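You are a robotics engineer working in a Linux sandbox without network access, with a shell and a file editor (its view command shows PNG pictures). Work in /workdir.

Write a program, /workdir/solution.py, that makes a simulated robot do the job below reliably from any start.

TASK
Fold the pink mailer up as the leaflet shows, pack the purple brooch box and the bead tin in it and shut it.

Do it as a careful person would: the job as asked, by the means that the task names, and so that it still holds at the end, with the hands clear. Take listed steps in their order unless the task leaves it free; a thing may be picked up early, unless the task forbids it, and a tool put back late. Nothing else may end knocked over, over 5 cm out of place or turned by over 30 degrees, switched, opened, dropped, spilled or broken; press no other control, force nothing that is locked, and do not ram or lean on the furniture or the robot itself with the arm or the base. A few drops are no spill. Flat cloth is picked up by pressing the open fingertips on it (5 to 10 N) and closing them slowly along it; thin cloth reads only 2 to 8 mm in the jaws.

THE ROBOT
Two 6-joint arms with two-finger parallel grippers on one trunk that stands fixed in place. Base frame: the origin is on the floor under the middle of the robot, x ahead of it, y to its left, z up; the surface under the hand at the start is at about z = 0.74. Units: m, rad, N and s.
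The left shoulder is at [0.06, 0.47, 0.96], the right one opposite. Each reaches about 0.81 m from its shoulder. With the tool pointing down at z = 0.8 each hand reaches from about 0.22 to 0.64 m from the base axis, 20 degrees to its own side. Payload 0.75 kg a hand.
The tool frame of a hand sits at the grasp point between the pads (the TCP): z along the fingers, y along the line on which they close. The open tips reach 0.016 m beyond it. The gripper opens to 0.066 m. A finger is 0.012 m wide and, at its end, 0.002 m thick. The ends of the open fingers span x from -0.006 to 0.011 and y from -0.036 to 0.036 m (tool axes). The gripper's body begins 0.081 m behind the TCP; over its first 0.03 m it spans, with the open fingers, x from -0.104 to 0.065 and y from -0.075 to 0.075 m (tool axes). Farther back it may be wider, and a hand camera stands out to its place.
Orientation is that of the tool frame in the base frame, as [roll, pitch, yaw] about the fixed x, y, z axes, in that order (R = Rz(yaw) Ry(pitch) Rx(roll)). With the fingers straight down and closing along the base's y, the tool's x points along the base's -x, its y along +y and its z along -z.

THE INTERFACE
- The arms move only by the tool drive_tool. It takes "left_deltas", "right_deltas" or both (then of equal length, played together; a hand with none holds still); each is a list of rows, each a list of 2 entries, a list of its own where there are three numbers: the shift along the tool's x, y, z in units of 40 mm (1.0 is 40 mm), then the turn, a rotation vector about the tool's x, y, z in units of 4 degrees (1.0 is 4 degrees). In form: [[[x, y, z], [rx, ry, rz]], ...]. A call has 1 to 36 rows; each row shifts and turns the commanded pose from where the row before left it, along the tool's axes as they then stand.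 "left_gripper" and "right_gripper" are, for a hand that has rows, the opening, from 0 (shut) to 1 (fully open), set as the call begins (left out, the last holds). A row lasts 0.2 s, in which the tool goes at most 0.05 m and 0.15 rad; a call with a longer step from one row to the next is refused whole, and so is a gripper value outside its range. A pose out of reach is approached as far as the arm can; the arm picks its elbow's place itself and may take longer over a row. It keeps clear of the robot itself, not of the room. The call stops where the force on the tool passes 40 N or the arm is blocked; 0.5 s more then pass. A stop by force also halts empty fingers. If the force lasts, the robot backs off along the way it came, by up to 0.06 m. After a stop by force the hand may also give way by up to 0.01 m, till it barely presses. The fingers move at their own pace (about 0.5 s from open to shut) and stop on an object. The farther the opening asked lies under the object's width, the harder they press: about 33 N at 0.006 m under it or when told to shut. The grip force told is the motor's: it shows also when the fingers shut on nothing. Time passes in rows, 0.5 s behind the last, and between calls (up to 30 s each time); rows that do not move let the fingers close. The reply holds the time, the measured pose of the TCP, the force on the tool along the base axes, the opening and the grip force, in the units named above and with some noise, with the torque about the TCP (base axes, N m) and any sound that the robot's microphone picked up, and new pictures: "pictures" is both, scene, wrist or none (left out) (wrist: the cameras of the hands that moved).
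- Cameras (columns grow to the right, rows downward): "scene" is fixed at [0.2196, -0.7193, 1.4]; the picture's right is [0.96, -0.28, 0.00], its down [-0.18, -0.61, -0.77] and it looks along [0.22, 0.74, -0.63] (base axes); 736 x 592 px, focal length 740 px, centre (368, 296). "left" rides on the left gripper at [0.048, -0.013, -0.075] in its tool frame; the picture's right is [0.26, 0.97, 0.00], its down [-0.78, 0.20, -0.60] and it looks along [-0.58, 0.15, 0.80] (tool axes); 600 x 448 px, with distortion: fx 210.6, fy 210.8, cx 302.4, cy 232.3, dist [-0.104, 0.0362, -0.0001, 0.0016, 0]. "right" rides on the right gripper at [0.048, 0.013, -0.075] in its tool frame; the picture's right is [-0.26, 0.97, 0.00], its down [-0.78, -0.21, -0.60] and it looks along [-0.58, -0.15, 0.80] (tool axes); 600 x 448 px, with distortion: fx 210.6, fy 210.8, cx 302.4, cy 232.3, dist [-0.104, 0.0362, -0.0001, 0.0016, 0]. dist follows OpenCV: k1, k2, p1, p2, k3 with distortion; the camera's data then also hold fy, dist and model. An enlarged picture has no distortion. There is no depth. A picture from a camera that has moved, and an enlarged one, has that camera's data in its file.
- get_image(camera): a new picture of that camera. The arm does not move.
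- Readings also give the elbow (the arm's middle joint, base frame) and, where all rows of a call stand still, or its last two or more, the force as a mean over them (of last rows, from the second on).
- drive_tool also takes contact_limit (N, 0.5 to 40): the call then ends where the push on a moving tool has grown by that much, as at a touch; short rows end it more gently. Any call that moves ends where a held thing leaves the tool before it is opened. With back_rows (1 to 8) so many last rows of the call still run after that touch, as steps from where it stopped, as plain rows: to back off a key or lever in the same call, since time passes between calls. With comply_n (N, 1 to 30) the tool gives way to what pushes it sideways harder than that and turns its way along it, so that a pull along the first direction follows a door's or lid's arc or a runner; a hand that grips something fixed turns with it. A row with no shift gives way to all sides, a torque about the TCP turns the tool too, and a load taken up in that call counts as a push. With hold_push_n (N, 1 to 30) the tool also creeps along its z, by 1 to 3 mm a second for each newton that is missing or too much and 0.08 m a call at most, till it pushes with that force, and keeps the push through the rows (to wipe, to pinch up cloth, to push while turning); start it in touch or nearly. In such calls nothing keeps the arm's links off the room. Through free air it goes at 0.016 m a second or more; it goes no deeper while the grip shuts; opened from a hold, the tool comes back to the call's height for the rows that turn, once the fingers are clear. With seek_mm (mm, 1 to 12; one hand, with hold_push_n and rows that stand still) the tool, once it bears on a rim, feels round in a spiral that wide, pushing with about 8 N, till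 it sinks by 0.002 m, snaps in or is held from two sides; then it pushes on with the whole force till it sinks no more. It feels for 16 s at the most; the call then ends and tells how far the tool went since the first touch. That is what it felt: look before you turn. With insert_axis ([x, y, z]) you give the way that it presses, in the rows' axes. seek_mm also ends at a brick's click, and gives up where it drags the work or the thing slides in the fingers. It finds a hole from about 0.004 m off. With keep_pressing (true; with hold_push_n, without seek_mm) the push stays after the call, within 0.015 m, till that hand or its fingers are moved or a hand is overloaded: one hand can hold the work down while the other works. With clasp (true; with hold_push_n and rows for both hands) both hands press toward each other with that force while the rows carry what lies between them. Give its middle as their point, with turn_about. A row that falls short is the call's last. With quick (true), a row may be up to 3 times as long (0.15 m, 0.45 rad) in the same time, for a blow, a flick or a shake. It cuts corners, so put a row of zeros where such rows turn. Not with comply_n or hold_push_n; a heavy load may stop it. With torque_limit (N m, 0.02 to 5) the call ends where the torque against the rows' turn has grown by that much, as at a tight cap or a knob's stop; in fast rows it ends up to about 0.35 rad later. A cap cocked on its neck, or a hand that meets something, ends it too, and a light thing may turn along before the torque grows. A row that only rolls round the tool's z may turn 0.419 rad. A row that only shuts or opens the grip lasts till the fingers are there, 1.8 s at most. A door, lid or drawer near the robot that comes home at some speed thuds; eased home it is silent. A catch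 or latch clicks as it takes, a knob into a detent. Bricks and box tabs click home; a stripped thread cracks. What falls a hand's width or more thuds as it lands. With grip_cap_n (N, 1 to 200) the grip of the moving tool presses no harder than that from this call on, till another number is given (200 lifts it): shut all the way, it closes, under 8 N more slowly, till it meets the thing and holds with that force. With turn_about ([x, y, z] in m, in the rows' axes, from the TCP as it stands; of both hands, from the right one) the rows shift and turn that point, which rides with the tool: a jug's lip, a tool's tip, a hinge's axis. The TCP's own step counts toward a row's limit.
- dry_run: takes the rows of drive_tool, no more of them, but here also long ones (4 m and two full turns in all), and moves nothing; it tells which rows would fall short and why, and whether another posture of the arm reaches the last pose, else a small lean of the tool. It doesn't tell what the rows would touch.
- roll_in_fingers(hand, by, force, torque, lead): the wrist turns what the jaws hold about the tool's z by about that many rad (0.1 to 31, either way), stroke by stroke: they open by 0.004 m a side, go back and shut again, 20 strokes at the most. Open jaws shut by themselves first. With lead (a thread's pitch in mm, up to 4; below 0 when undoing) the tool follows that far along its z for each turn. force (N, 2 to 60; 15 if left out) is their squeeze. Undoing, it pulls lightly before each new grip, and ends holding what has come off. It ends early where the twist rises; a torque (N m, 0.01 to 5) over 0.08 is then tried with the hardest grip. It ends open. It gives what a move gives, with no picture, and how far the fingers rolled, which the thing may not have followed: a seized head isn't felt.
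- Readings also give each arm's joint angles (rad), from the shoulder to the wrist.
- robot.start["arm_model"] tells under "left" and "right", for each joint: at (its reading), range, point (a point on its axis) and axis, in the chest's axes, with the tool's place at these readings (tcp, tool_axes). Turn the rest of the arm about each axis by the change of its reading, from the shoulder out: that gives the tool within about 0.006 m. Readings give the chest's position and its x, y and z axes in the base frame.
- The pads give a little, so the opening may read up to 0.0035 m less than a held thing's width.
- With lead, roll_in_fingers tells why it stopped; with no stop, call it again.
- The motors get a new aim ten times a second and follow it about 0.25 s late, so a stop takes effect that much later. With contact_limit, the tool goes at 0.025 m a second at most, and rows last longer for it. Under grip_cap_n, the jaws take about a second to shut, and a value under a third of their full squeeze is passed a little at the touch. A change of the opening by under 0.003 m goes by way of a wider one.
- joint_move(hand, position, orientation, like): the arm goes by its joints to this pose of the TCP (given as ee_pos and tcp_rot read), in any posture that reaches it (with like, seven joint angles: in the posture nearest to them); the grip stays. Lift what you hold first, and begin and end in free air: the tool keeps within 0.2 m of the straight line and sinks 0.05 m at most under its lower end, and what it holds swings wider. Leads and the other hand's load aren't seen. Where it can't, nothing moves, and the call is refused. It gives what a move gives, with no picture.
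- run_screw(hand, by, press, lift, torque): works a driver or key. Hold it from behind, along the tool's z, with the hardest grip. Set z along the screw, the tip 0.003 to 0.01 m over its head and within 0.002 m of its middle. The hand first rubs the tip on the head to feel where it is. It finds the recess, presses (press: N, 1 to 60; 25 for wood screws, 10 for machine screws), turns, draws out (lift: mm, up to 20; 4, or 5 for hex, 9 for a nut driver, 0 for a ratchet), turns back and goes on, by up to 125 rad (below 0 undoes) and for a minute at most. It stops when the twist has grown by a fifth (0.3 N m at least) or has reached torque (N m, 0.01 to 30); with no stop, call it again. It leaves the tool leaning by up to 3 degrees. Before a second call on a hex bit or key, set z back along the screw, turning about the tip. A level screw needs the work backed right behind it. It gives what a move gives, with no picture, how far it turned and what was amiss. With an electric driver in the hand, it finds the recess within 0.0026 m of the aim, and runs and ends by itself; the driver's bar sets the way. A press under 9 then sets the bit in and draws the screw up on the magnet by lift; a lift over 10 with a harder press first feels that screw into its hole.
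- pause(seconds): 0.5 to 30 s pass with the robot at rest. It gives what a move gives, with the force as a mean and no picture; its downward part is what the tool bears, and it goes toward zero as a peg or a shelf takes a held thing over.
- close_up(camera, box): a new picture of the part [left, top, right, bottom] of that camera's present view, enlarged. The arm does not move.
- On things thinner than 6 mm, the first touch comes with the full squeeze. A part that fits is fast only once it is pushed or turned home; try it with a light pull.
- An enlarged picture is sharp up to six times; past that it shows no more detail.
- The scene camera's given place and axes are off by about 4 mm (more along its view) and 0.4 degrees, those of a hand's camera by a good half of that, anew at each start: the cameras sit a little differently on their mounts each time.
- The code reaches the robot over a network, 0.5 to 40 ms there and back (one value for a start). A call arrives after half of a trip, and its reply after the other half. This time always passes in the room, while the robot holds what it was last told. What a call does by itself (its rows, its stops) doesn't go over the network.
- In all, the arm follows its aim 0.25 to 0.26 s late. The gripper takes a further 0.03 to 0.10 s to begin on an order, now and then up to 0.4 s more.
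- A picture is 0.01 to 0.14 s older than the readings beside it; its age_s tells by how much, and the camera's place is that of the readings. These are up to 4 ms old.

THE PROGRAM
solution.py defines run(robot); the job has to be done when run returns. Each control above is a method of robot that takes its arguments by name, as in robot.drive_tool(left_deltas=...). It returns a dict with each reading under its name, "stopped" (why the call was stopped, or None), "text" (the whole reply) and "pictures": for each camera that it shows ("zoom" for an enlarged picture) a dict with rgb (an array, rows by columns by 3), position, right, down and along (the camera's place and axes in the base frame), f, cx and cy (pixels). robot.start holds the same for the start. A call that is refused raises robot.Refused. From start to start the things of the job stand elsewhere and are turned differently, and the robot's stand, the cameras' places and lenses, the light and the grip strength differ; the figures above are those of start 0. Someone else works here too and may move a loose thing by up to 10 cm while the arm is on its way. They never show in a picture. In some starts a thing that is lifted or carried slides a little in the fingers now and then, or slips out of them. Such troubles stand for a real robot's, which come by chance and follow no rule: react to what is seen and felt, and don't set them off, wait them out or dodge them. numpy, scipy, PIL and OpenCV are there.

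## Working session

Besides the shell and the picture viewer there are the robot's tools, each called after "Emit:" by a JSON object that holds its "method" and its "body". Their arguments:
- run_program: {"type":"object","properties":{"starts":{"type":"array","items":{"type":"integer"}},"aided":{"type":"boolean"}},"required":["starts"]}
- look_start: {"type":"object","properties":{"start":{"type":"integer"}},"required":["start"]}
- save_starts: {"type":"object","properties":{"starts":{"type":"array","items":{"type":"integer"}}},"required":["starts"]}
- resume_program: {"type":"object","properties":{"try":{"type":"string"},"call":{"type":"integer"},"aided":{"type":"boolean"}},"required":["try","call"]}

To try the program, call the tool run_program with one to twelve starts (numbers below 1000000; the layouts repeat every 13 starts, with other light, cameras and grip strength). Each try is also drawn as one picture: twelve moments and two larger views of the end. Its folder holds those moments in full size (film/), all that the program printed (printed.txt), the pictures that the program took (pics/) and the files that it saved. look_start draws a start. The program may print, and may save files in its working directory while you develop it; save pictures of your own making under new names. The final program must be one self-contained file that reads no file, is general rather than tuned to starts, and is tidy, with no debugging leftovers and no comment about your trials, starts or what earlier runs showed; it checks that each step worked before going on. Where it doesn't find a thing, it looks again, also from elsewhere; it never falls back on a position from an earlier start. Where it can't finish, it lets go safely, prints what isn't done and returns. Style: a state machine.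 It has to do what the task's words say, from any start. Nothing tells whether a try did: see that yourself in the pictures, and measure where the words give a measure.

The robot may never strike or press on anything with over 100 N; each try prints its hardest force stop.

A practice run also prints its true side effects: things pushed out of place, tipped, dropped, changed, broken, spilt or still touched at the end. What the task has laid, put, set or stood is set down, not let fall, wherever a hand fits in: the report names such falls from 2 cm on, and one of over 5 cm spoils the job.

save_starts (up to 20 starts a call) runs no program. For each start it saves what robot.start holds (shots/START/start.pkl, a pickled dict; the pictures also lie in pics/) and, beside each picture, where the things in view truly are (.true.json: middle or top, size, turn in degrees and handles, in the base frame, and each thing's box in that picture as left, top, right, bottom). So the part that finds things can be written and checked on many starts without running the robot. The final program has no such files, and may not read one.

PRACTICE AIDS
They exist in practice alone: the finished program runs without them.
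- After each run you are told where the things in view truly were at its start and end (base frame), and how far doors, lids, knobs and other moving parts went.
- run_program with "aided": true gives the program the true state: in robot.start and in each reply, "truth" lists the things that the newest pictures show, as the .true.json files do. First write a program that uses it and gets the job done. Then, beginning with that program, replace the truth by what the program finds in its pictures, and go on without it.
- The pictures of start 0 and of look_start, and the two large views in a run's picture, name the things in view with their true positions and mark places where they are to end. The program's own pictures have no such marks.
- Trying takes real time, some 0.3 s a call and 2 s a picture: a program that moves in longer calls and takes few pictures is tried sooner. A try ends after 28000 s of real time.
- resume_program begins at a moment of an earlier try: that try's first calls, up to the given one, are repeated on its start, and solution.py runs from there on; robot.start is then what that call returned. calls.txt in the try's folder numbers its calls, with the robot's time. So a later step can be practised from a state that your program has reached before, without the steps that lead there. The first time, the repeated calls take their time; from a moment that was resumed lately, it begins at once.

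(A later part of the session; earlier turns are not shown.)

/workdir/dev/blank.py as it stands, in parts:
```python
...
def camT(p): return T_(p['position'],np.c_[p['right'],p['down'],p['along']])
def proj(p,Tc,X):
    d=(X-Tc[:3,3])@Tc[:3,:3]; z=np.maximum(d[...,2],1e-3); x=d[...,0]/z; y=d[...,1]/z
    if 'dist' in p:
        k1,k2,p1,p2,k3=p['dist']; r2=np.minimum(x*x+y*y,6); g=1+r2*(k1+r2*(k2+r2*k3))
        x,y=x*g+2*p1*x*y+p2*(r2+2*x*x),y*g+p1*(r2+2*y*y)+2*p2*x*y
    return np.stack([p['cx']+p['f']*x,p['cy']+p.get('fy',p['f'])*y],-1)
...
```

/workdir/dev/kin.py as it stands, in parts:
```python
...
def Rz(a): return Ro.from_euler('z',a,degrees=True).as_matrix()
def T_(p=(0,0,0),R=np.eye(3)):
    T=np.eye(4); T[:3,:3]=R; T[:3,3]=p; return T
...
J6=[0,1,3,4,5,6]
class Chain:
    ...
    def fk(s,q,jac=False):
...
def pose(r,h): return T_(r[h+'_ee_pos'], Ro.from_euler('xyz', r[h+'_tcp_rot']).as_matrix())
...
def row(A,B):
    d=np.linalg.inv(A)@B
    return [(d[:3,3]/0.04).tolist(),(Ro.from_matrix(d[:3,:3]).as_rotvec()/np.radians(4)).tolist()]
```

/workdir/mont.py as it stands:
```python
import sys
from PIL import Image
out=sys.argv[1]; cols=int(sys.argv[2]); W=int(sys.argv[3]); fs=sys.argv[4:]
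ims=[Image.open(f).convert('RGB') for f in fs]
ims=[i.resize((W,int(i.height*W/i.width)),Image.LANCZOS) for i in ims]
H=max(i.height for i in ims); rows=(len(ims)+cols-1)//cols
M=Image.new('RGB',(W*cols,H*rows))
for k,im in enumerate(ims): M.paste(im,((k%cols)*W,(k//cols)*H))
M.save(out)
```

View /workdir/v/a.png

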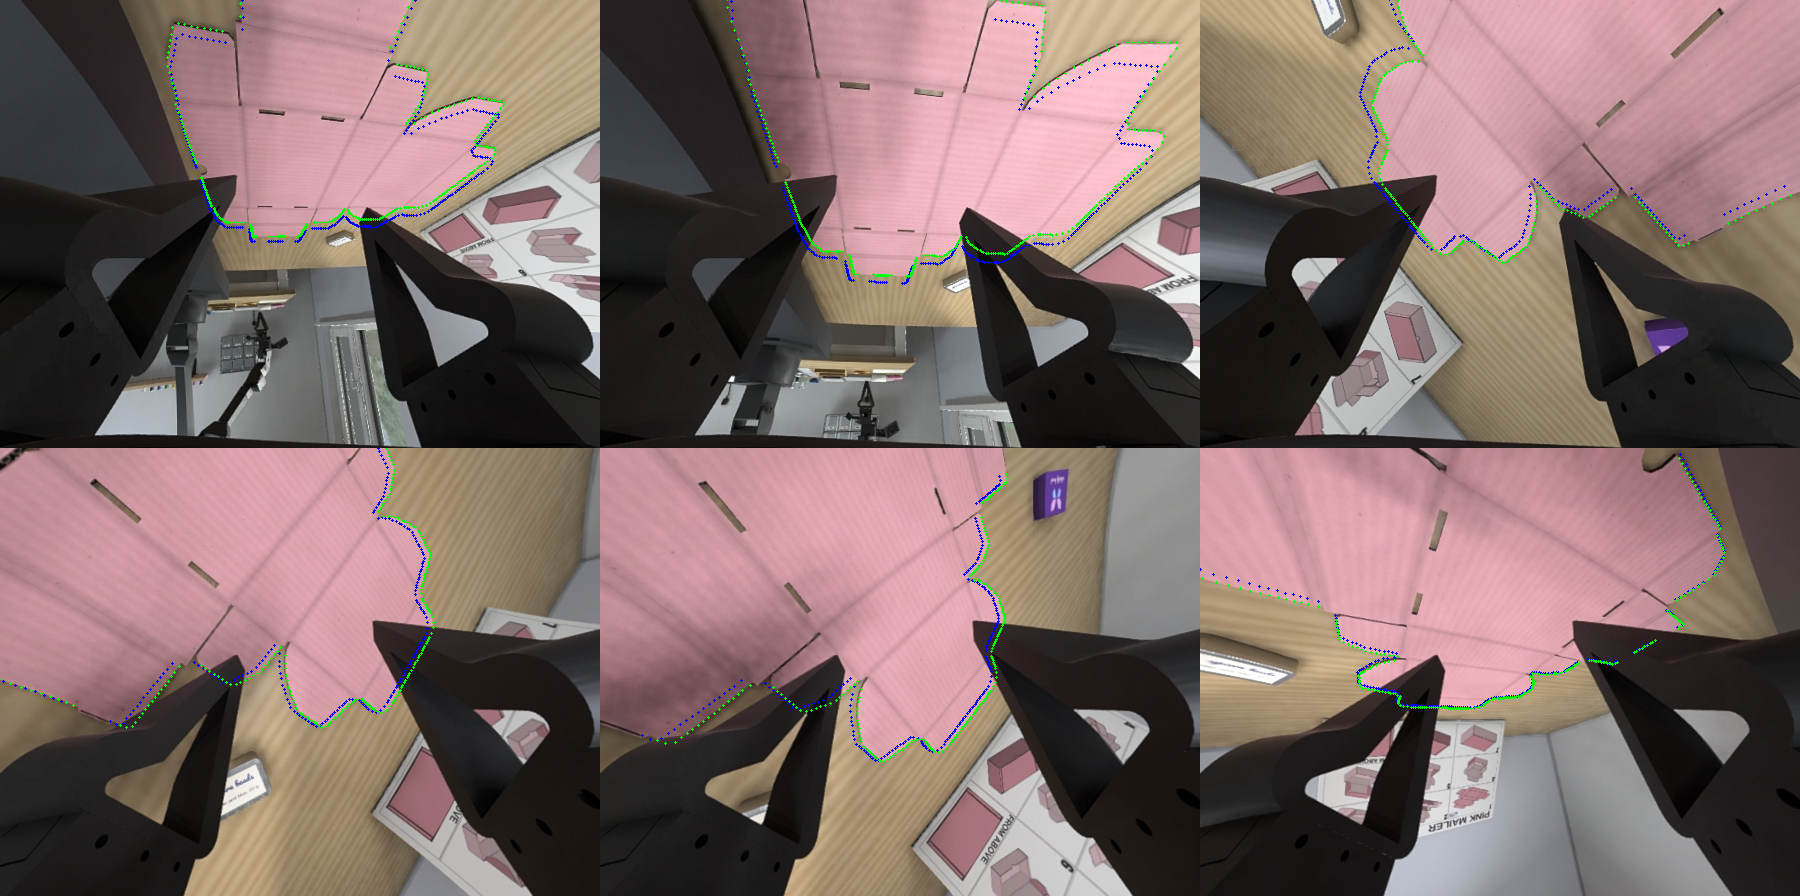

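```bash
cd /workdir; cat > dev/a3.py <<'EOF'
import sys,pickle,cv2
sys.path.insert(0,'/workdir/dev')
from blank import *
st,log=pickle.load(open('/workdir/runs/004_start11/log.pkl','rb'))
ch={h:Chain(st['arm_model'][h]) for h in('left','right')}
out=pickle.load(open('/workdir/dev/cal11.pkl','rb'))
M0=T_([0.304,0.0,0.74],Rz(-87.7))
def grav(c,q):
    T,J,P=c.fk(q,True); A=J[3:].T
    coms=[(0.79,(P[1]+P[2])/2,1),(0.7,(P[2]+P[4])/2,2),(0.1,P[4],4),(0.65,T[:3,3]-0.12*T[:3,2]-0.02*T[:3,0],5)]
    tau=np.zeros(6)
    for m,x,last in coms:
        for i in range(last+1): tau[i]+=A[i]@np.cross(x-P[i],[0,0,-9.81*m])
    return tau
for h in ch:
    O=[o for o in out if o[0]==h]; c=ch[h]
    G=[grav(c,o[1]) for o in O]
    for mode in ('off','off+cam','off+cam+grav','off+cam+grav+dir','off+cam+grav+sgn','off+cam+grav+len','off+cam+grav+scale'):
        def model(x,k):
            o=O[k]; q=o[1]+x[:6]
            if 'grav' in mode: q=q+x[12:18]*G[k]
            if 'dir' in mode: q=q+x[21:27]*(o[1]-o[7])*100*0.01
            if 'sgn' in mode: q=q+x[21:27]*np.tanh(G[k]/0.1)
            if 'scale' in mode: q=q+x[21:27]*(o[1]-np.array([.7,.6,1.5,.5,1,0]))
            T=c.fk(q)
            if 'len' in mode: T=T_(x[21:24])@T
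            return T_([x[18],x[19],0])@T
        def res(x,full=False):
            r=[]
            for k,o in enumerate(O):
                T=model(x,k)
                Tc=T@(T_(x[6:9],Ro.from_rotvec(x[9:12]).as_matrix()) if 'cam' in mode else np.eye(4))@o[4]
                Tm=o[3]@o[4]
                d=np.linalg.inv(Tc)@Tm; tcp=np.linalg.inv(o[4])[:,3]
                r.append(np.r_[((Tm@tcp)-(Tc@tcp))[:3]*1000,np.degrees(Ro.from_matrix(Tm[:3,:3]@Tc[:3,:3].T).as_rotvec())*3])
            if full: return np.array(r)
            return np.r_[np.ravel(r),x[:6]/0.1,x[6:9]/0.004,x[9:12]/0.007,x[12:18]/0.1,x[18:21]/0.001,x[21:27]/(1 if 'dir' in mode else 0.1)]
        o=least_squares(res,np.zeros(27),x_scale=0.01); x=o.x; r=res(x,True)
        print(h,mode,'rms',r.std(0).round(2)); print('   off',np.degrees(x[:6]).round(2),'cam',(x[6:9]*1000).round(1),np.degrees(x[9:12]).round(2),'grav',np.degrees(x[12:18]).round(2),'xy',(x[18:20]*1000).round(1),'extra',x[21:27].round(4))
EOF
python3 dev/a3.py
```

```text
left off rms [1.54 2.22 1.54 0.59 0.36 0.38]
   off [ 0.49 -0.13 -0.22  0.43 -1.27 -0.91] cam [ 0. -0. -0.] [ 0. -0.  0.] grav [ 0.  0. -0. -0.  0.  0.] xy [-5.   2.2] extra [0. 0. 0. 0. 0. 0.]
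left off+cam rms [0.59 0.85 0.68 0.51 0.43 0.37]
   off [ 0.45 -0.12 -0.28  0.37 -1.33 -0.89] cam [ 3.9 -0.3  0. ] [0.17 0.12 0.  ] grav [ 0. -0. -0.  0. -0.  0.] xy [-3.4  1. ] extra [0. 0. 0. 0. 0. 0.]
left off+cam+grav rms [0.48 0.87 0.66 0.52 0.32 0.44]
   off [ 0.42 -0.55  0.51  0.55 -1.26 -0.98] cam [ 3.7 -0.3  0.8] [0.17 0.03 0.  ] grav [-0.    0.04 -0.21  1.15  0.13  0.1 ] xy [-2.9  0.7] extra [0. 0. 0. 0. 0. 0.]
left off+cam+grav+dir rms [0.44 0.87 0.65 0.52 0.33 0.43]
   off [ 0.43 -0.55  0.61  0.58 -1.24 -0.98] cam [ 3.7 -0.3  0.8] [0.16 0.03 0.  ] grav [-0.    0.04 -0.25  1.25  0.1   0.4 ] xy [-2.9  0.8] extra [ 0.0527 -0.0152 -0.0084  0.0836  0.1017  0.0886]
left off+cam+grav+sgn rms [0.48 0.87 0.66 0.51 0.32 0.44]
   off [ 0.42 -0.28  0.25  0.55 -1.26 -0.98] cam [ 3.7 -0.3  0.8] [0.17 0.02 0.  ] grav [ 0.    0.04 -0.21  1.2   0.41  0.5 ] xy [-2.9  0.7] extra [ 0.     -0.0049  0.0044 -0.0002 -0.001  -0.0009]
left off+cam+grav+len rms [0.42 0.68 0.64 0.52 0.27 0.42]
   off [ 0.22 -0.68  0.33  0.47 -1.02 -1.08] cam [ 3.6 -0.2 -0.5] [0.13 0.17 0.01] grav [-0.    0.05 -0.24  0.54  0.07  1.7 ] xy [-0. -0.] extra [-0.0052 -0.0002 -0.0031  0.      0.      0.    ]
left off+cam+grav+scale rms [0.54 0.85 0.57 0.51 0.34 0.33]
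   off [ 0.39  0.7   1.08  0.57 -1.3  -1.01] cam [ 3.8 -0.4  1.2] [0.15 0.06 0.  ] grav [ 0.   -0.18 -0.31  1.07 -0.35 -1.03] xy [-2.3  0.3] extra [ 0.0031  0.0102 -0.0083  0.0001 -0.0081  0.    ]
right off rms [1.55 0.87 0.95 0.41 0.53 0.39]
   off [ 0.15  0.23  0.14 -0.81 -0.53  1.1 ] cam [ 0. -0. -0.] [0. 0. 0.] grav [-0.  0.  0.  0.  0.  0.] xy [-3.  -0.7] extra [0. 0. 0. 0. 0. 0.]
right off+cam rms [0.73 0.62 0.58 0.43 0.5  0.34]
   off [ 0.21 -0.13  0.25 -0.78 -0.46  1.22] cam [ 1.7 -1.2  2.7] [ 0.17 -0.03  0.01] grav [-0.  0. -0.  0.  0.  0.] xy [-1.7 -0.9] extra [0. 0. 0. 0. 0. 0.]
right off+cam+grav rms [0.58 0.62 0.61 0.45 0.49 0.34]
   off [ 0.22 -0.06 -0.34 -0.72 -0.5   1.2 ] cam [ 1.4 -1.2  2.8] [ 0.15 -0.1   0.01] grav [ 0.   -0.03  0.27  0.72  0.14  0.29] xy [-1.4 -0.4] extra [0. 0. 0. 0. 0. 0.]
right off+cam+grav+dir rms [0.56 0.59 0.57 0.47 0.48 0.37]
   off [ 0.22 -0.09 -0.28 -0.75 -0.5   1.23] cam [ 1.5 -1.3  2.9] [ 0.15 -0.07  0.01] grav [ 0.   -0.03  0.25  0.6   0.18  0.26] xy [-1.4 -0.4] extra [ 0.2     0.0042  0.0171  0.15   -0.0121  0.1292]
right off+cam+grav+sgn rms [0.59 0.63 0.61 0.45 0.49 0.33]
   off [ 0.22 -0.03 -0.18 -0.72 -0.5   1.2 ] cam [ 1.4 -1.2  2.8] [ 0.15 -0.1   0.01] grav [ 0.   -0.03  0.28  0.82  0.28  0.5 ] xy [-1.4 -0.4] extra [-0.     -0.0005 -0.0031 -0.0004 -0.0005 -0.0006]
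right off+cam+grav+len rms [0.6  0.61 0.61 0.4  0.48 0.33]
   off [ 0.11  0.06 -0.41 -0.74 -0.43  1.13] cam [ 1.3 -1.3  2.5] [ 0.15 -0.05  0.01] grav [-0.   -0.03  0.23  0.54  0.18  0.71] xy [-0. -0.] extra [-0.0027 -0.0003 -0.0003  0.      0.      0.    ]
right off+cam+grav+scale rms [0.5  0.58 0.6  0.48 0.48 0.38]
   off [ 0.26  0.42  0.87 -0.64 -0.68  1.17] cam [ 1.4 -1.2  1.8] [ 0.14 -0.1   0.01] grav [-0.   -0.1  -0.09  0.9   0.05 -0.67] xy [-1.1 -0.2] extra [-0.0025 -0.0039 -0.0118  0.0025 -0.0051 -0.    ]
```

```bash
cd /workdir; cat > solution.py <<'EOF'
import sys, pickle, time
sys.path.insert(0,'/workdir/dev')
from kin import *
def run(robot):
    r=robot.start
    H=('left','right')
    cmd={h:pose(r,h) for h in H}
    ch={h:Chain(r['arm_model'][h]) for h in H}
    Q={h:np.array(r[h+'_joint angles'])[J6] for h in H}
    log=[]
    def go(tag,pic='none',grip=None,step=8,**T):
        kw={}
        n=int(max(max(np.ceil(np.degrees(np.abs(T[h]-Q[h])).sum()/step),1) for h in T))
        for i0 in range(0,n,36):
          for h in T:
            P=[cmd[h]]+[ch[h].fk(Q[h]+(T[h]-Q[h])*i/n) for i in range(i0+1,min(n,i0+36)+1)]
            kw[h+'_deltas']=[row(a,b) for a,b in zip(P,P[1:])]; cmd[h]=P[-1]
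            if grip is not None: kw[h+'_gripper']=grip
          r=robot.drive_tool(pictures=pic,**kw)
        for h in T: Q[h]=T[h]
        if r['stopped']: print(tag,r['stopped'])
        log.append((tag,dict(Q),r))
        return r
    def zoom(tag,cam,box):
        log.append((tag,dict(cmd),robot.close_up(camera=cam,box=box)))
    ik=lambda h,T: ch[h].ik(T,Q[h])[0]
    for qq in ([20,0,120,20,40,0],[25,45,60,30,80,-40],[30,25,95,40,50,30]):
        go('post',step=5,left=np.radians(qq),right=np.radians(qq))
        for d in (-3,-.5,-.5,.5,.5,.5,.5,.5,2,-.5,-.5,-.5,-.5,-.5,-2):
            go('step',step=5,**{h:Q[h]+np.radians(d) for h in H})
    go('park',step=4,right=ik('right',T_([0.3,-0.75,0.9],D)))
    c=robot.start['pictures']['scene']; C=np.array(c['position'])
    p=np.array([0.47,0.05,0.93]); v=(p-C)/np.linalg.norm(p-C)
    z=np.array([1.0,-0.5,-0.25]); z=z-v*(z@v); z/=np.linalg.norm(z)
    for name in ('x','y'):
        if name=='x': x=v; y=np.cross(z,x)
        else: y=v; x=np.cross(y,z)
        R=np.c_[x,y,z]
        q=ik('left',T_(p,R)); print(np.degrees(q))
        for g in (1,0):
            rr=go('g'+name,'both',step=5,grip=g,left=q)
            rr=go('g'+name,'both',step=5,grip=g,left=q)
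            for back,s in ((0.03,62),(0.08,130)):
                m=p-back*z-C; u=c['cx']+c['f']*(m@c['right'])/(m@c['along']); w=c['cy']+c['f']*(m@c['down'])/(m@c['along'])
                zoom('gz'+name,'scene',[int(max(0,u-s)),int(max(0,w-s)),int(min(736,u+s)),int(min(592,w+s))])
    pickle.dump((robot.start,log),open('log.pkl','wb'))
EOF
```

```text
(no output)
```

Emit:
{"method": "run_program", "body": {"starts": [11]}}

```text
start 11: the program ran to its end; ended at 100 s after 69 calls; force stops 0; side effects: none; picture: runs/005_start11/film.png
truly, at the start (base frame, m): pink mailer middle [0.304, 0.0, 0.741], turned -88.0 degrees; purple brooch box middle [0.402, 0.331, 0.749], turned -103.0 degrees; pink mailer inside top [0.308, 0.001, 0.743], turned -88.0 degrees; bead tin middle [0.474, -0.226, 0.748], turned 56.0 degrees; pink mailer right outer wall middle [0.31, -0.128, 0.741], turned to 0.0 degrees (shut 90.0, open 0.0); pink mailer right wall top middle [0.311, -0.162, 0.741], turned to 0.0 degrees (shut 90.0, open 0.0); pink mailer right back ear middle [0.4, -0.118, 0.741], turned to 0.0 degrees (shut 90.0, open 0.0); pink mailer right inner wall middle [0.313, -0.196, 0.741], turned to 0.0 degrees (shut 90.0, open 0.0); pink mailer right front ear middle [0.219, -0.126, 0.741], turned to -0.0 degrees (shut 90.0, open 0.0); pink mailer left back ear middle [0.39, 0.126, 0.741], turned to 0.0 degrees (shut 90.0, open 0.0); pink mailer left inner wall middle [0.296, 0.196, 0.741], turned to 0.0 degrees (shut 90.0, open 0.0); pink mailer left wall top middle [0.297, 0.163, 0.741], turned to 0.0 degrees (shut 90.0, open 0.0); pink mailer back wall middle [0.397, 0.004, 0.741], turned to -0.0 degrees (shut 90.0, open 0.0); pink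 mailer left outer wall middle [0.299, 0.129, 0.741], turned to 0.0 degrees (shut 90.0, open 0.0); pink mailer right lid wing middle [0.493, -0.101, 0.741], turned to 0.0 degrees (shut 90.0, open 0.0); pink mailer front wall middle [0.213, -0.004, 0.741], turned to 0.0 degrees (shut 90.0, open 0.0)
truly, at the end (base frame, m): pink mailer middle [0.304, 0.0, 0.741], turned -88.0 degrees; purple brooch box middle [0.402, 0.331, 0.749], turned -103.0 degrees; pink mailer inside top [0.308, 0.001, 0.743], turned -88.0 degrees; bead tin middle [0.474, -0.226, 0.748], turned 56.0 degrees; pink mailer lid middle [0.487, 0.008, 0.741], turned to -0.0 degrees (shut 90.0, open 0.0); pink mailer left lid wing middle [0.483, 0.118, 0.741], turned to 0.0 degrees (shut 90.0, open 0.0); pink mailer back wall middle [0.397, 0.004, 0.741], turned to -0.0 degrees (shut 90.0, open 0.0); pink mailer left back ear middle [0.39, 0.126, 0.741], turned to 0.0 degrees (shut 90.0, open 0.0); pink mailer tuck flap middle [0.573, 0.012, 0.741], turned to -0.0 degrees (shut 90.0, open 0.0); pink mailer right lid wing middle [0.493, -0.101, 0.741], turned to 0.0 degrees (shut 90.0, open 0.0); pink mailer right back ear middle [0.4, -0.118, 0.741], turned to 0.0 degrees (shut 90.0, open 0.0); pink mailer left outer wall middle [0.299, 0.129, 0.741], turned to 0.0 degrees (shut 90.0, open 0.0); pink mailer left wall top middle [0.297, 0.163, 0.741], turned to 0.0 degrees (shut 90.0, open 0.0); pink mailer left inner wall middle [0.296, 0.196, 0.741], turned to 0.0 degrees (shut 90.0, open 0.0); pink mailer right outer wall middle [0.31, -0.128, 0.741], turned to 0.0 degrees (shut 90.0, open 0.0); pink mailer front wall middle [0.213, -0.004, 0.741], turned to 0.0 degrees (shut 90.0, open 0.0)
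truly, parts that move: pink mailer right outer wall turns from 90 (shut) to 0 (open) degrees: 0 at the start, 0 to 0 on the way, 0 at the end; pink mailer right wall top turns from 90 (shut) to 0 (open) degrees: 0 at the start, 0 to 0 on the way, 0 at the end; pink mailer right back ear turns from 90 (shut) to 0 (open) degrees: 0 at the start, 0 to 0 on the way, 0 at the end; pink mailer right inner wall turns from 90 (shut) to 0 (open) degrees: 0 at the start, 0 to 0 on the way, 0 at the end; pink mailer right front ear turns from 90 (shut) to 0 (open) degrees: -0 at the start, -0 to -0 on the way, -0 at the end; pink mailer left back ear turns from 90 (shut) to 0 (open) degrees: 0 at the start, 0 to 0 on the way, 0 at the end; pink mailer left inner wall turns from 90 (shut) to 0 (open) degrees: 0 at the start, 0 to 0 on the way, 0 at the end; pink mailer left wall top turns from 90 (shut) to 0 (open) degrees: 0 at the start, 0 to 0 on the way, 0 at the end
[  53.995    29.861   107.4828 -140.4832   41.7981   95.8826]
[  53.9873   29.8558  107.4883 -140.5603   41.7566  185.9387]
```

```bash
cd /workdir; cat > dev/a4.py <<'EOF'
import sys,pickle,cv2
sys.path.insert(0,'/workdir/dev')
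from blank import *
st,log=pickle.load(open('/workdir/runs/005_start11/log.pkl','rb'))
ch={h:Chain(st['arm_model'][h]) for h in('left','right')}
k=0
for t,Q,r in log:
    if t in('post','step'):
        s=t+' '
        for h in ch:
            q,_=ch[h].ik(pose(r,h),Q[h]); s+=' | '+' '.join(f'{v:5.2f}' for v in np.degrees(Q[h]-q))
        print(s,np.round(np.degrees(Q['left'][1]),1))
    if t.startswith('gz'):
        p=r['pictures']['zoom']; im=p['rgb'].copy()
        im=(255*(im/255.)**0.6).astype('u1')
        for z in np.arange(-0.16,0.021,0.01):
            for w in np.arange(-0.1,0.101,0.01):
                X=T@np.array([0,w,z,1] if t=='gzx' else [w,0,z,1])
                u=proj(p,camT(p),X[:3]); cv2.circle(im,(int(u[0]),int(u[1])),2 if abs(z)>1e-6 and abs(w)>1e-6 else 3,(255,255,0) if abs(z)>1e-6 and abs(w)>1e-6 else (255,0,0),-1)
        cv2.imwrite(f'/workdir/v/g{k}.png',im[...,::-1]); k+=1
    elif t[0]=='g': T=pose(r,'left')
EOF
python3 dev/a4.py;  python3 mont.py v/a.png 3 660 v/g0.png v/g1.png v/g2.png v/g3.png v/g4.png v/g5.png
```

```text
post  | -0.24 -0.44 -0.09 -0.58 -0.04  0.13 | -0.24 -0.71  0.40 -0.24 -0.49 -0.01 0.0
step  |  0.14 -0.49 -1.07 -1.19  0.05  0.65 |  0.14 -0.69 -0.53 -1.05 -0.38  0.46 -3.0
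step  | -0.03 -0.79 -0.68 -1.12 -0.22  0.49 | -0.24 -0.75 -0.60 -0.83 -0.36 -0.06 -3.5
step  | -0.13 -0.61 -0.88 -0.86  0.27  0.25 | -0.08 -0.71 -0.85 -0.95 -0.37  0.31 -4.0
step  |  0.32 -0.10 -0.28 -0.63  0.04  0.58 |  0.43 -0.20 -0.35 -1.29  0.20  1.27 -3.5
step  |  0.32  0.41  0.08 -0.71  0.23  0.69 |  0.37  0.33 -0.33 -1.01  0.38  1.09 -3.0
step  |  0.32  0.39  0.04 -0.65  0.38  0.71 |  0.39  0.55 -0.32 -1.24  0.53  1.14 -2.5
step  |  0.41  0.36  0.10 -0.89  0.42  0.80 |  0.39  0.53  0.01 -0.85  0.34  0.74 -2.0
step  |  0.45  0.44  0.29 -0.66 -0.04  0.58 |  0.32  0.64  0.09 -1.04  0.12  0.93 -1.5
step  |  0.12  0.76  0.16 -0.20 -0.03  0.28 |  0.25  0.36  0.29 -0.71 -0.02  0.57 0.5
step  |  0.09  0.21 -0.35 -0.77 -0.64  0.32 | -0.10 -0.19 -0.16 -1.12  0.02  0.56 -0.0
step  | -0.22 -0.29 -0.46 -0.39 -0.57  0.09 | -0.10 -0.68 -0.58 -0.96 -0.43  0.38 -0.5
step  | -0.04 -0.46 -0.51 -0.57 -0.40 -0.10 | -0.14 -0.54 -0.79 -1.22 -0.44  0.50 -1.0
step  |  0.15 -0.72 -0.71 -1.15 -0.24  0.68 | -0.19 -0.52 -0.84 -0.87 -0.32  0.36 -1.5
step  |  0.03 -0.67 -0.88 -0.98 -0.11  0.63 |  0.07 -0.61 -0.89 -1.44 -0.40  0.97 -2.0
step  |  0.14 -0.70 -0.53 -1.02 -0.46  0.55 |  0.35 -0.80 -0.59 -1.45 -0.38  1.12 -4.0
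post  |  0.23  0.37 -0.47 -0.05 -0.06 -0.25 |  0.22  0.21 -0.02 -0.14 -0.21 -0.16 45.0
step  | -0.12 -1.65 -0.50 -0.60 -0.16 -0.20 |  0.06 -1.77 -0.03 -0.56 -0.56 -0.19 42.0
step  | -0.04 -1.69 -0.23 -0.39 -0.47 -0.06 | -0.06 -1.73 -0.17 -0.75 -0.51  0.08 41.5
step  | -0.10 -1.17 -0.40 -0.29  0.10 -0.20 | -0.11 -1.64  0.15 -0.45 -0.59 -0.51 41.0
step  |  0.29 -0.60  0.02 -0.35 -0.10  0.29 |  0.05 -1.02  0.52 -0.08 -0.17 -0.03 41.5
step  |  0.22 -0.14  0.30 -0.25  0.00  0.13 |  0.29 -0.56  0.83 -0.35 -0.10  0.11 42.0
step  |  0.03  0.49 -0.22  0.06  0.36  0.24 |  0.09 -0.03  1.12 -0.06 -0.51 -0.19 42.5
step  |  0.07  0.32  0.34 -0.02  0.18  0.01 |  0.16  0.06  1.06 -0.05 -0.26 -0.25 43.0
step  |  0.25  0.49  0.16 -0.18  0.22  0.24 |  0.16  0.15  0.80 -0.16 -0.23  0.14 43.5
step  | -0.14  0.70 -0.01  0.11  0.17 -0.18 |  0.08  0.75 -0.33 -0.27  0.31  0.36 45.5
step  | -0.17 -0.06 -0.18 -0.39 -0.55 -0.25 | -0.23  0.16 -0.30 -0.36 -0.28 -0.16 45.0
step  |  0.00 -0.57 -0.37 -0.57 -0.36 -0.25 | -0.07 -0.28 -0.42 -0.46 -0.31 -0.25 44.5
step  |  0.11 -1.10  0.01 -0.51 -0.43 -0.08 | -0.12 -0.87  0.29 -0.27 -0.62 -0.38 44.0
step  | -0.20 -1.57  0.21 -0.36 -0.55 -0.42 |  0.02 -1.26 -0.08 -0.58 -0.55  0.11 43.5
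step  | -0.04 -1.51 -0.10 -0.41 -0.35 -0.28 | -0.12 -1.77  0.38 -0.51 -0.69 -0.26 43.0
step  | -0.30 -1.57 -0.30 -0.23 -0.49 -0.60 |  0.20 -1.81 -0.11 -0.87 -0.70  0.16 41.0
post  |  0.23 -1.22  0.40 -0.31 -0.35  0.13 |  0.22 -1.26  0.38 -0.59 -0.40  0.77 25.0
step  |  0.30 -1.29 -0.16 -0.51 -0.67 -0.01 |  0.15 -1.36 -0.39 -0.71 -0.59  0.19 22.0
step  |  0.03 -1.34 -0.25 -0.32 -0.48  0.09 |  0.06 -1.05 -0.68 -0.97 -0.15  0.39 21.5
step  |  0.10 -1.40 -0.23 -0.60 -0.44 -0.02 |  0.20 -1.10 -0.73 -0.93 -0.64  0.65 21.0
step  |  0.15 -0.81  0.26 -0.12  0.20  0.04 |  0.11 -0.59 -0.20 -0.40 -0.08  0.31 21.5
step  |  0.12 -0.28  0.59 -0.03  0.08  0.38 | -0.08 -0.10  0.27 -0.32  0.21  0.02 22.0
step  |  0.22  0.16  0.59  0.10 -0.10 -0.06 | -0.14  0.42  0.51  0.10 -0.11 -0.15 22.5
step  |  0.22  0.56  0.16 -0.37 -0.00  0.31 |  0.02  0.58  0.21 -0.22  0.29  0.19 23.0
step  |  0.02  0.33  0.09 -0.05 -0.05  0.21 |  0.00  0.62  0.44  0.10 -0.19 -0.01 23.5
step  | -0.29  0.40  0.33  0.08  0.26  0.04 | -0.00  0.55  0.18 -0.19  0.08  0.21 25.5
step  | -0.16 -0.09 -0.35 -0.48  0.08 -0.09 | -0.12 -0.11  0.06 -0.23 -0.56 -0.16 25.0
step  |  0.05 -0.55 -0.83 -0.61 -0.14  0.25 |  0.00 -0.53 -0.01 -0.43 -0.67 -0.05 24.5
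step  |  0.06 -1.04 -0.81 -0.67 -0.33  0.41 | -0.14 -1.03  0.16 -0.17 -0.80 -0.45 24.0
step  | -0.10 -0.79 -1.23 -0.79  0.06  0.15 | -0.15 -1.30 -0.13 -0.53 -0.17 -0.02 23.5
step  |  0.13 -0.91 -1.06 -0.75 -0.19  0.45 | -0.15 -1.27 -0.25 -0.35 -0.52 -0.15 23.0
step  | -0.02 -0.90 -0.81 -0.40 -0.27 -0.06 | -0.04 -1.51  0.31 -0.22 -1.13 -0.30 21.0
```

View /workdir/v/a.png

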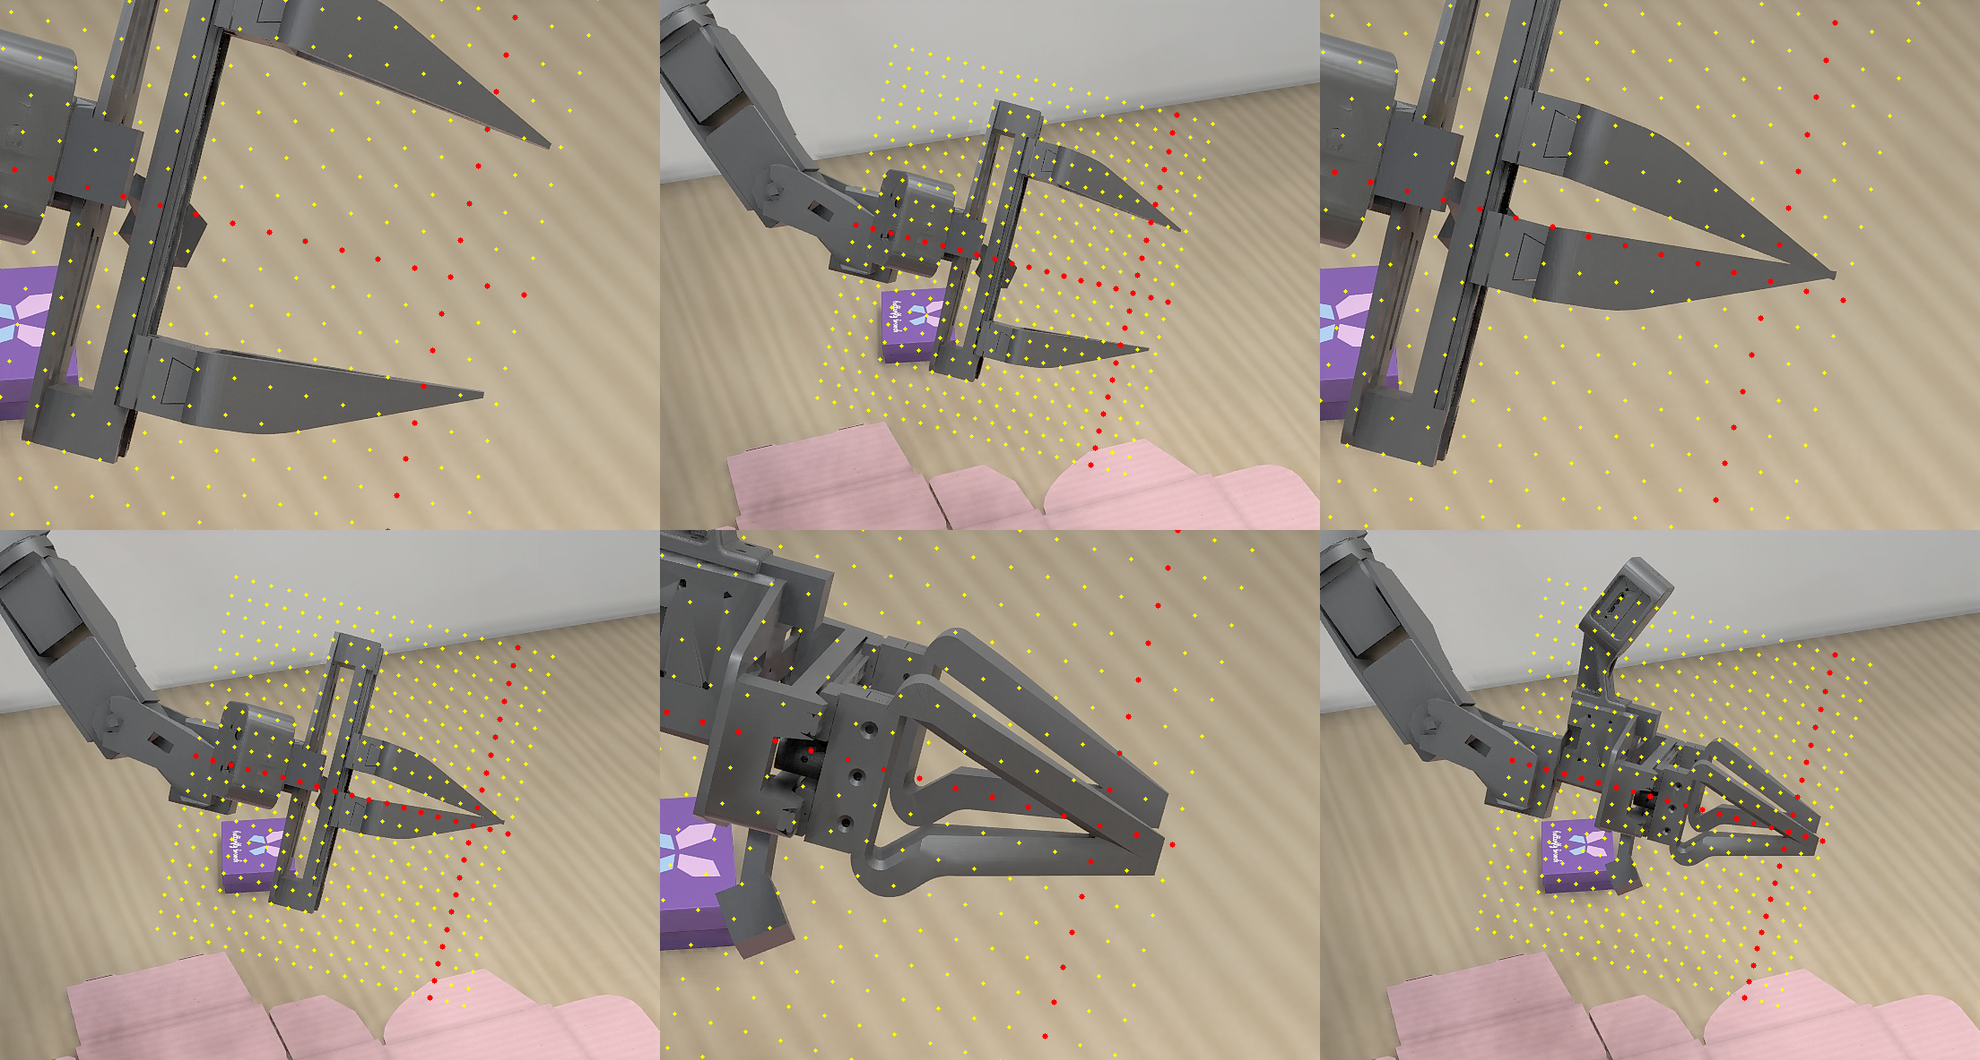

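```bash
cd /workdir; cat > dev/a5.py <<'EOF'
import sys,pickle,cv2
sys.path.insert(0,'/workdir/dev')
from blank import *
def grav(c,q):
    T,J,P=c.fk(q,True); A=J[3:].T
    coms=[(0.79,(P[1]+P[2])/2,1),(0.7,(P[2]+P[4])/2,2),(0.1,P[4],4),(0.65,T[:3,3]-0.12*T[:3,2]-0.02*T[:3,0],5)]
    tau=np.zeros(6)
    for m,x,last in coms:
        for i in range(last+1): tau[i]+=A[i]@np.cross(x-P[i],[0,0,-9.81*m])
    return tau
for h in ('left','right'):
    E=[];TA=[];G=[];S=[];QC=[]
    for run in ('004','005'):
        st,log=pickle.load(open(f'/workdir/runs/{run}_start11/log.pkl','rb'))
        c=Chain(st['arm_model'][h]); qp=np.array(st[h+'_joint angles'])[J6]
        for t,Q,r in log:
            if t not in(h,'post','step'): continue
            q,_=c.ik(pose(r,h),np.array(r[h+'_joint angles'])[J6])
            qc=Q[h] if run=='005' else c.ik(Q[h],q)[0]
            _,J,_=c.fk(q,True)
            E.append(qc-q); TA.append(J.T@np.r_[r[h+'_contact_force'],r[h+'_torque']]); G.append(grav(c,q)); S.append(q-qp); qp=q; QC.append(qc)
    E,TA,G,S=map(np.array,(E,TA,G,S))
    for j in range(6):
        A=np.c_[np.ones(len(E)),TA[:,j],G[:,j]]; x=np.linalg.lstsq(A,np.degrees(E[:,j]),rcond=None)[0]
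        m=np.abs(S[:,j])>np.radians(0.35); s=np.sign(S[m,j])
        B=np.c_[np.ones(m.sum()),G[m,j],s,s*np.abs(G[m,j])]; y=np.linalg.lstsq(B,np.degrees(E[m,j]),rcond=None)[0]
        print(h,j,'vs torque',x.round(3),'res',(np.degrees(E[:,j])-A@x).std().round(2),'| model',y.round(3),'res',(np.degrees(E[m,j])-B@y).std().round(2),'raw',np.degrees(E[:,j]).std().round(2),'G',G[:,j].min().round(2),G[:,j].max().round(2))
EOF
python3 dev/a5.py
```

```text
left 0 vs torque [ 0.051 -0.025  0.   ] res 0.16 | model [0.063 0.    0.069 0.   ] res 0.15 raw 0.17 G 0.0 0.0
left 1 vs torque [ 0.267 -0.296 -0.059] res 0.62 | model [ 0.628 -0.129 -0.1    0.128] res 0.46 raw 0.78 G 3.85 8.4
left 2 vs torque [-0.603 -0.136  0.121] res 0.39 | model [-1.072  0.264  0.445 -0.051] res 0.42 raw 0.49 G 2.47 3.37
left 3 vs torque [-0.246  0.115  0.234] res 0.44 | model [-0.148  0.592  0.09   0.025] res 0.43 raw 0.44 G -0.41 0.25
left 4 vs torque [-0.01   0.031 -0.253] res 0.33 | model [ 0.029 -0.25   0.184 -0.192] res 0.3 raw 0.34 G -0.22 0.35
left 5 vs torque [ 0.078 -0.889  1.396] res 0.36 | model [ 0.096  1.109  0.229 -2.726] res 0.36 raw 0.37 G -0.03 0.09
right 0 vs torque [ 0.042 -0.     0.   ] res 0.17 | model [0.05  0.    0.058 0.   ] res 0.15 raw 0.17 G 0.0 0.0
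right 1 vs torque [ 0.165 -0.292 -0.062] res 0.6 | model [ 0.638 -0.161  0.139  0.108] res 0.19 raw 0.76 G 4.08 8.32
right 2 vs torque [-0.546 -0.137  0.171] res 0.4 | model [-0.252  0.085  0.441 -0.044] res 0.42 raw 0.52 G 2.41 3.35
right 3 vs torque [-0.427  0.08  -0.275] res 0.51 | model [-0.313  0.162 -0.053  0.644] res 0.51 raw 0.52 G -0.38 0.2
right 4 vs torque [-0.244  0.032  0.254] res 0.35 | model [-0.22   0.4    0.168  0.32 ] res 0.28 raw 0.35 G -0.12 0.34
right 5 vs torque [ 0.116 -0.726  1.317] res 0.46 | model [ 0.094  2.528 -0.147  4.238] res 0.45 raw 0.46 G -0.05 0.08
```

```bash
cd /workdir; cat > dev/a6.py <<'EOF'
import sys,pickle,cv2
sys.path.insert(0,'/workdir/dev')
from blank import *
st,log=pickle.load(open(f'/workdir/runs/005_start11/log.pkl','rb'))
h='right';c=Chain(st['arm_model'][h])
for t,Q,r in log[16:48]:
    q,_=c.ik(pose(r,h),np.array(r[h+'_joint angles'])[J6]); _,J,_=c.fk(q,True); Tc=c.fk(Q[h]); T=pose(r,h)
    print(np.degrees(Q[h][1]).round(1),'dp',((Tc-T)[:3,3]*1000).round(1),'e',np.degrees(Q[h]-q).round(2),'tau',(J.T@np.r_[r[h+'_contact_force'],r[h+'_torque']]).round(1),'qr-q',np.degrees(np.array(r[h+'_joint angles'])[J6]-q).round(2))
EOF
python3 dev/a6.py
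```

```text
45.0 dp [-0.6  1.5 -2.2] e [ 0.22  0.21 -0.02 -0.14 -0.21 -0.16] tau [ 1.2  1.7  4.5 -0.7  3.2  0. ] qr-q [ 0.03  0.02 -0.04  0.05  0.06  0.02]
42.0 dp [ 3.6  0.1 16.5] e [ 0.06 -1.77 -0.03 -0.56 -0.56 -0.19] tau [-0.5  3.1  1.2 -0.5 -0.3  0. ] qr-q [-0.05  0.    0.1   0.05  0.02  0.01]
41.5 dp [ 4.6 -1.5 16.8] e [-0.06 -1.73 -0.17 -0.75 -0.52  0.08] tau [-1.2  2.6  0.4 -0.4 -0.8  0.1] qr-q [ 0.04 -0.03 -0.06 -0.04  0.11  0.1 ]
41.0 dp [ 3.3 -1.6 14.8] e [-0.11 -1.64  0.15 -0.45 -0.59 -0.51] tau [ 0.3  2.9  1.6 -0.2 -0.1  0. ] qr-q [-0.02 -0.01  0.07  0.07 -0.1   0.  ]
41.5 dp [-0.8 -0.1  7. ] e [ 0.05 -1.02  0.52 -0.08 -0.17 -0.03] tau [-0.8  0.3 -1.2 -0.2 -1.4 -0. ] qr-q [-0.02  0.11 -0.06  0.12  0.05 -0.13]
42.0 dp [-3.4  0.5  0.4] e [ 0.29 -0.56  0.83 -0.35 -0.1   0.11] tau [-0.8 -1.5 -3.1  0.2 -2.4 -0.1] qr-q [ 0.    0.06  0.03 -0.08  0.02  0.02]
42.5 dp [-2.8 -0.6 -5.8] e [ 0.09 -0.03  1.12 -0.06 -0.51 -0.19] tau [-0.3 -1.  -0.3 -0.2  0.1 -0. ] qr-q [-0.01  0.1  -0.   -0.06 -0.03  0.03]
43.0 dp [-3.9 -0.3 -6.3] e [ 0.16  0.06  1.06 -0.05 -0.26 -0.25] tau [ 0.1 -1.7 -1.1  0.2 -0.4 -0. ] qr-q [-0.04 -0.02  0.07  0.02 -0.06  0.03]
43.5 dp [-3.1 -0.3 -5.9] e [ 0.16  0.15  0.8  -0.16 -0.23  0.14] tau [-0.8 -2.4 -1.6  0.  -0.4 -0. ] qr-q [-0.02 -0.03  0.12  0.05 -0.01 -0.07]
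45.5 dp [-0.9 -0.4 -5.7] e [ 0.08  0.75 -0.33 -0.27  0.31  0.36] tau [-0.1 -2.3 -1.7  0.3 -0.5 -0.1] qr-q [-0.04 -0.06  0.19  0.06 -0.09 -0.02]
45.0 dp [ 3.5 -2.  -0.8] e [-0.23  0.16 -0.3  -0.36 -0.28 -0.16] tau [ 1.7  1.2  3.9 -0.3  2.9 -0. ] qr-q [-0.02 -0.03  0.09  0.06 -0.07 -0.04]
44.5 dp [ 3.8 -0.6  3.9] e [-0.07 -0.28 -0.42 -0.46 -0.31 -0.25] tau [ 0.   1.2  0.8 -0.1  0.4  0. ] qr-q [-0.04  0.02 -0.05  0.06  0.    0.03]
44.0 dp [ 2.8 -1.1  6.2] e [-0.12 -0.87  0.29 -0.27 -0.62 -0.38] tau [-0.6  0.4 -1.2  0.  -1.2  0. ] qr-q [ 0.   -0.06  0.07  0.01 -0.04 -0.  ]
43.5 dp [ 3.9 -0.2 11.4] e [ 0.02 -1.26 -0.08 -0.58 -0.55  0.11] tau [ 0.   2.6  1.7 -0.4  0.4  0. ] qr-q [ 0.01  0.04 -0.08 -0.09 -0.04  0.13]
43.0 dp [ 3.7 -1.6 14.2] e [-0.12 -1.77  0.38 -0.51 -0.69 -0.26] tau [-0.9  1.7 -0.7 -0.1 -1.4  0.1] qr-q [-0.03  0.03 -0.04 -0.03  0.04 -0.08]
41.0 dp [ 3.6  0.4 17.4] e [ 0.2  -1.81 -0.11 -0.87 -0.7   0.16] tau [-0.   3.7  1.5 -0.3 -0.3  0. ] qr-q [ 0.   -0.13  0.09  0.    0.02 -0.02]
25.0 dp [-0.2  0.   8. ] e [ 0.22 -1.26  0.38 -0.59 -0.4   0.77] tau [-1.2  0.8 -2.7  0.3 -1.9 -0. ] qr-q [ 0.01  0.04 -0.03  0.03  0.02  0.04]
22.0 dp [ 4.  1. 14.] e [ 0.15 -1.36 -0.39 -0.71 -0.59  0.19] tau [-0.2  3.   1.5 -0.3  0.1  0.1] qr-q [-0.04  0.02  0.03 -0.01  0.02 -0.11]
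21.5 dp [ 3.9  0.2 12.5] e [ 0.06 -1.05 -0.68 -0.97 -0.15  0.39] tau [-0.4  2.7  1.  -0.2 -0.1  0.1] qr-q [-0.03 -0.04  0.01 -0.   -0.06  0.02]
21.0 dp [ 5.   1.3 13.9] e [ 0.2  -1.1  -0.73 -0.93 -0.64  0.65] tau [ 0.1  3.4  1.9 -0.3  0.3  0.1] qr-q [-0.02  0.02  0.06  0.09 -0.06  0.03]
21.5 dp [0.9 0.6 6.1] e [ 0.11 -0.59 -0.2  -0.4  -0.08  0.31] tau [ 0.2  1.4 -0.4 -0.1 -0.9 -0.1] qr-q [ 0.02  0.03 -0.03  0.12 -0.06 -0.06]
22.0 dp [-1.3 -1.8 -1.4] e [-0.08 -0.1   0.27 -0.32  0.21  0.02] tau [-0.8 -0.9 -2.7  0.2 -1.6 -0.1] qr-q [ 0.03  0.02  0.06  0.1   0.02 -0.1 ]
22.5 dp [-1.4 -2.1 -6.7] e [-0.14  0.42  0.51  0.1  -0.11 -0.15] tau [-0.3 -1.4 -0.6  0.  -0.1 -0. ] qr-q [-0.02  0.04  0.03  0.07  0.01 -0.03]
23.0 dp [-2.3 -1.1 -6.9] e [ 0.02  0.58  0.21 -0.22  0.29  0.19] tau [-0.2 -1.6 -1.6  0.2 -0.6 -0.1] qr-q [ 0.04 -0.02  0.08  0.05 -0.1  -0.13]
23.5 dp [-1.8 -1.  -7.8] e [ 0.    0.62  0.44  0.1  -0.19 -0.01] tau [-0.4 -2.  -1.6  0.2 -0.6 -0. ] qr-q [-0.02  0.03  0.16  0.11 -0.1  -0.1 ]
25.5 dp [-1.7 -1.3 -5.9] e [-0.    0.55  0.18 -0.19  0.08  0.21] tau [ 0.2 -1.5 -0.4  0.1  0.1 -0.1] qr-q [-0.02  0.03  0.08 -0.01  0.   -0.09]
25.0 dp [ 2.5 -1.2  0.4] e [-0.12 -0.11  0.06 -0.23 -0.56 -0.16] tau [ 0.7 -0.1  0.6  0.   0.7 -0. ] qr-q [-0.04 -0.02  0.05  0.04 -0.08  0.03]
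24.5 dp [ 3.  -0.4  4.1] e [ 0.   -0.53 -0.01 -0.43 -0.67 -0.05] tau [ 0.7  1.6  2.5 -0.3  1.2  0.1] qr-q [ 0.01  0.07 -0.02  0.06  0.02 -0.04]
24.0 dp [ 3.8 -1.   8.1] e [-0.14 -1.03  0.16 -0.17 -0.8  -0.45] tau [ 0.2  2.3  2.1 -0.4  0.7  0. ] qr-q [ 0.08 -0.05 -0.05 -0.1  -0.01  0.06]
23.5 dp [ 3.3 -1.2 11.5] e [-0.15 -1.3  -0.13 -0.53 -0.17 -0.02] tau [-0.1  3.2  0.8 -0.3 -0.4  0. ] qr-q [ 0.06  0.   -0.01 -0.01  0.04  0.07]
23.0 dp [ 4.8 -0.6 12.4] e [-0.15 -1.27 -0.25 -0.35 -0.52 -0.15] tau [-0.6  2.4  1.2 -0.3  0.   0.1] qr-q [-0.07  0.03 -0.03 -0.07  0.07  0.04]
21.0 dp [ 3.2 -1.1 12.5] e [-0.04 -1.51  0.31 -0.22 -1.13 -0.3 ] tau [-0.1  2.9  1.7 -0.3  0.2  0.1] qr-q [ 0.09  0.01  0.01  0.11 -0.15  0.  ]
```

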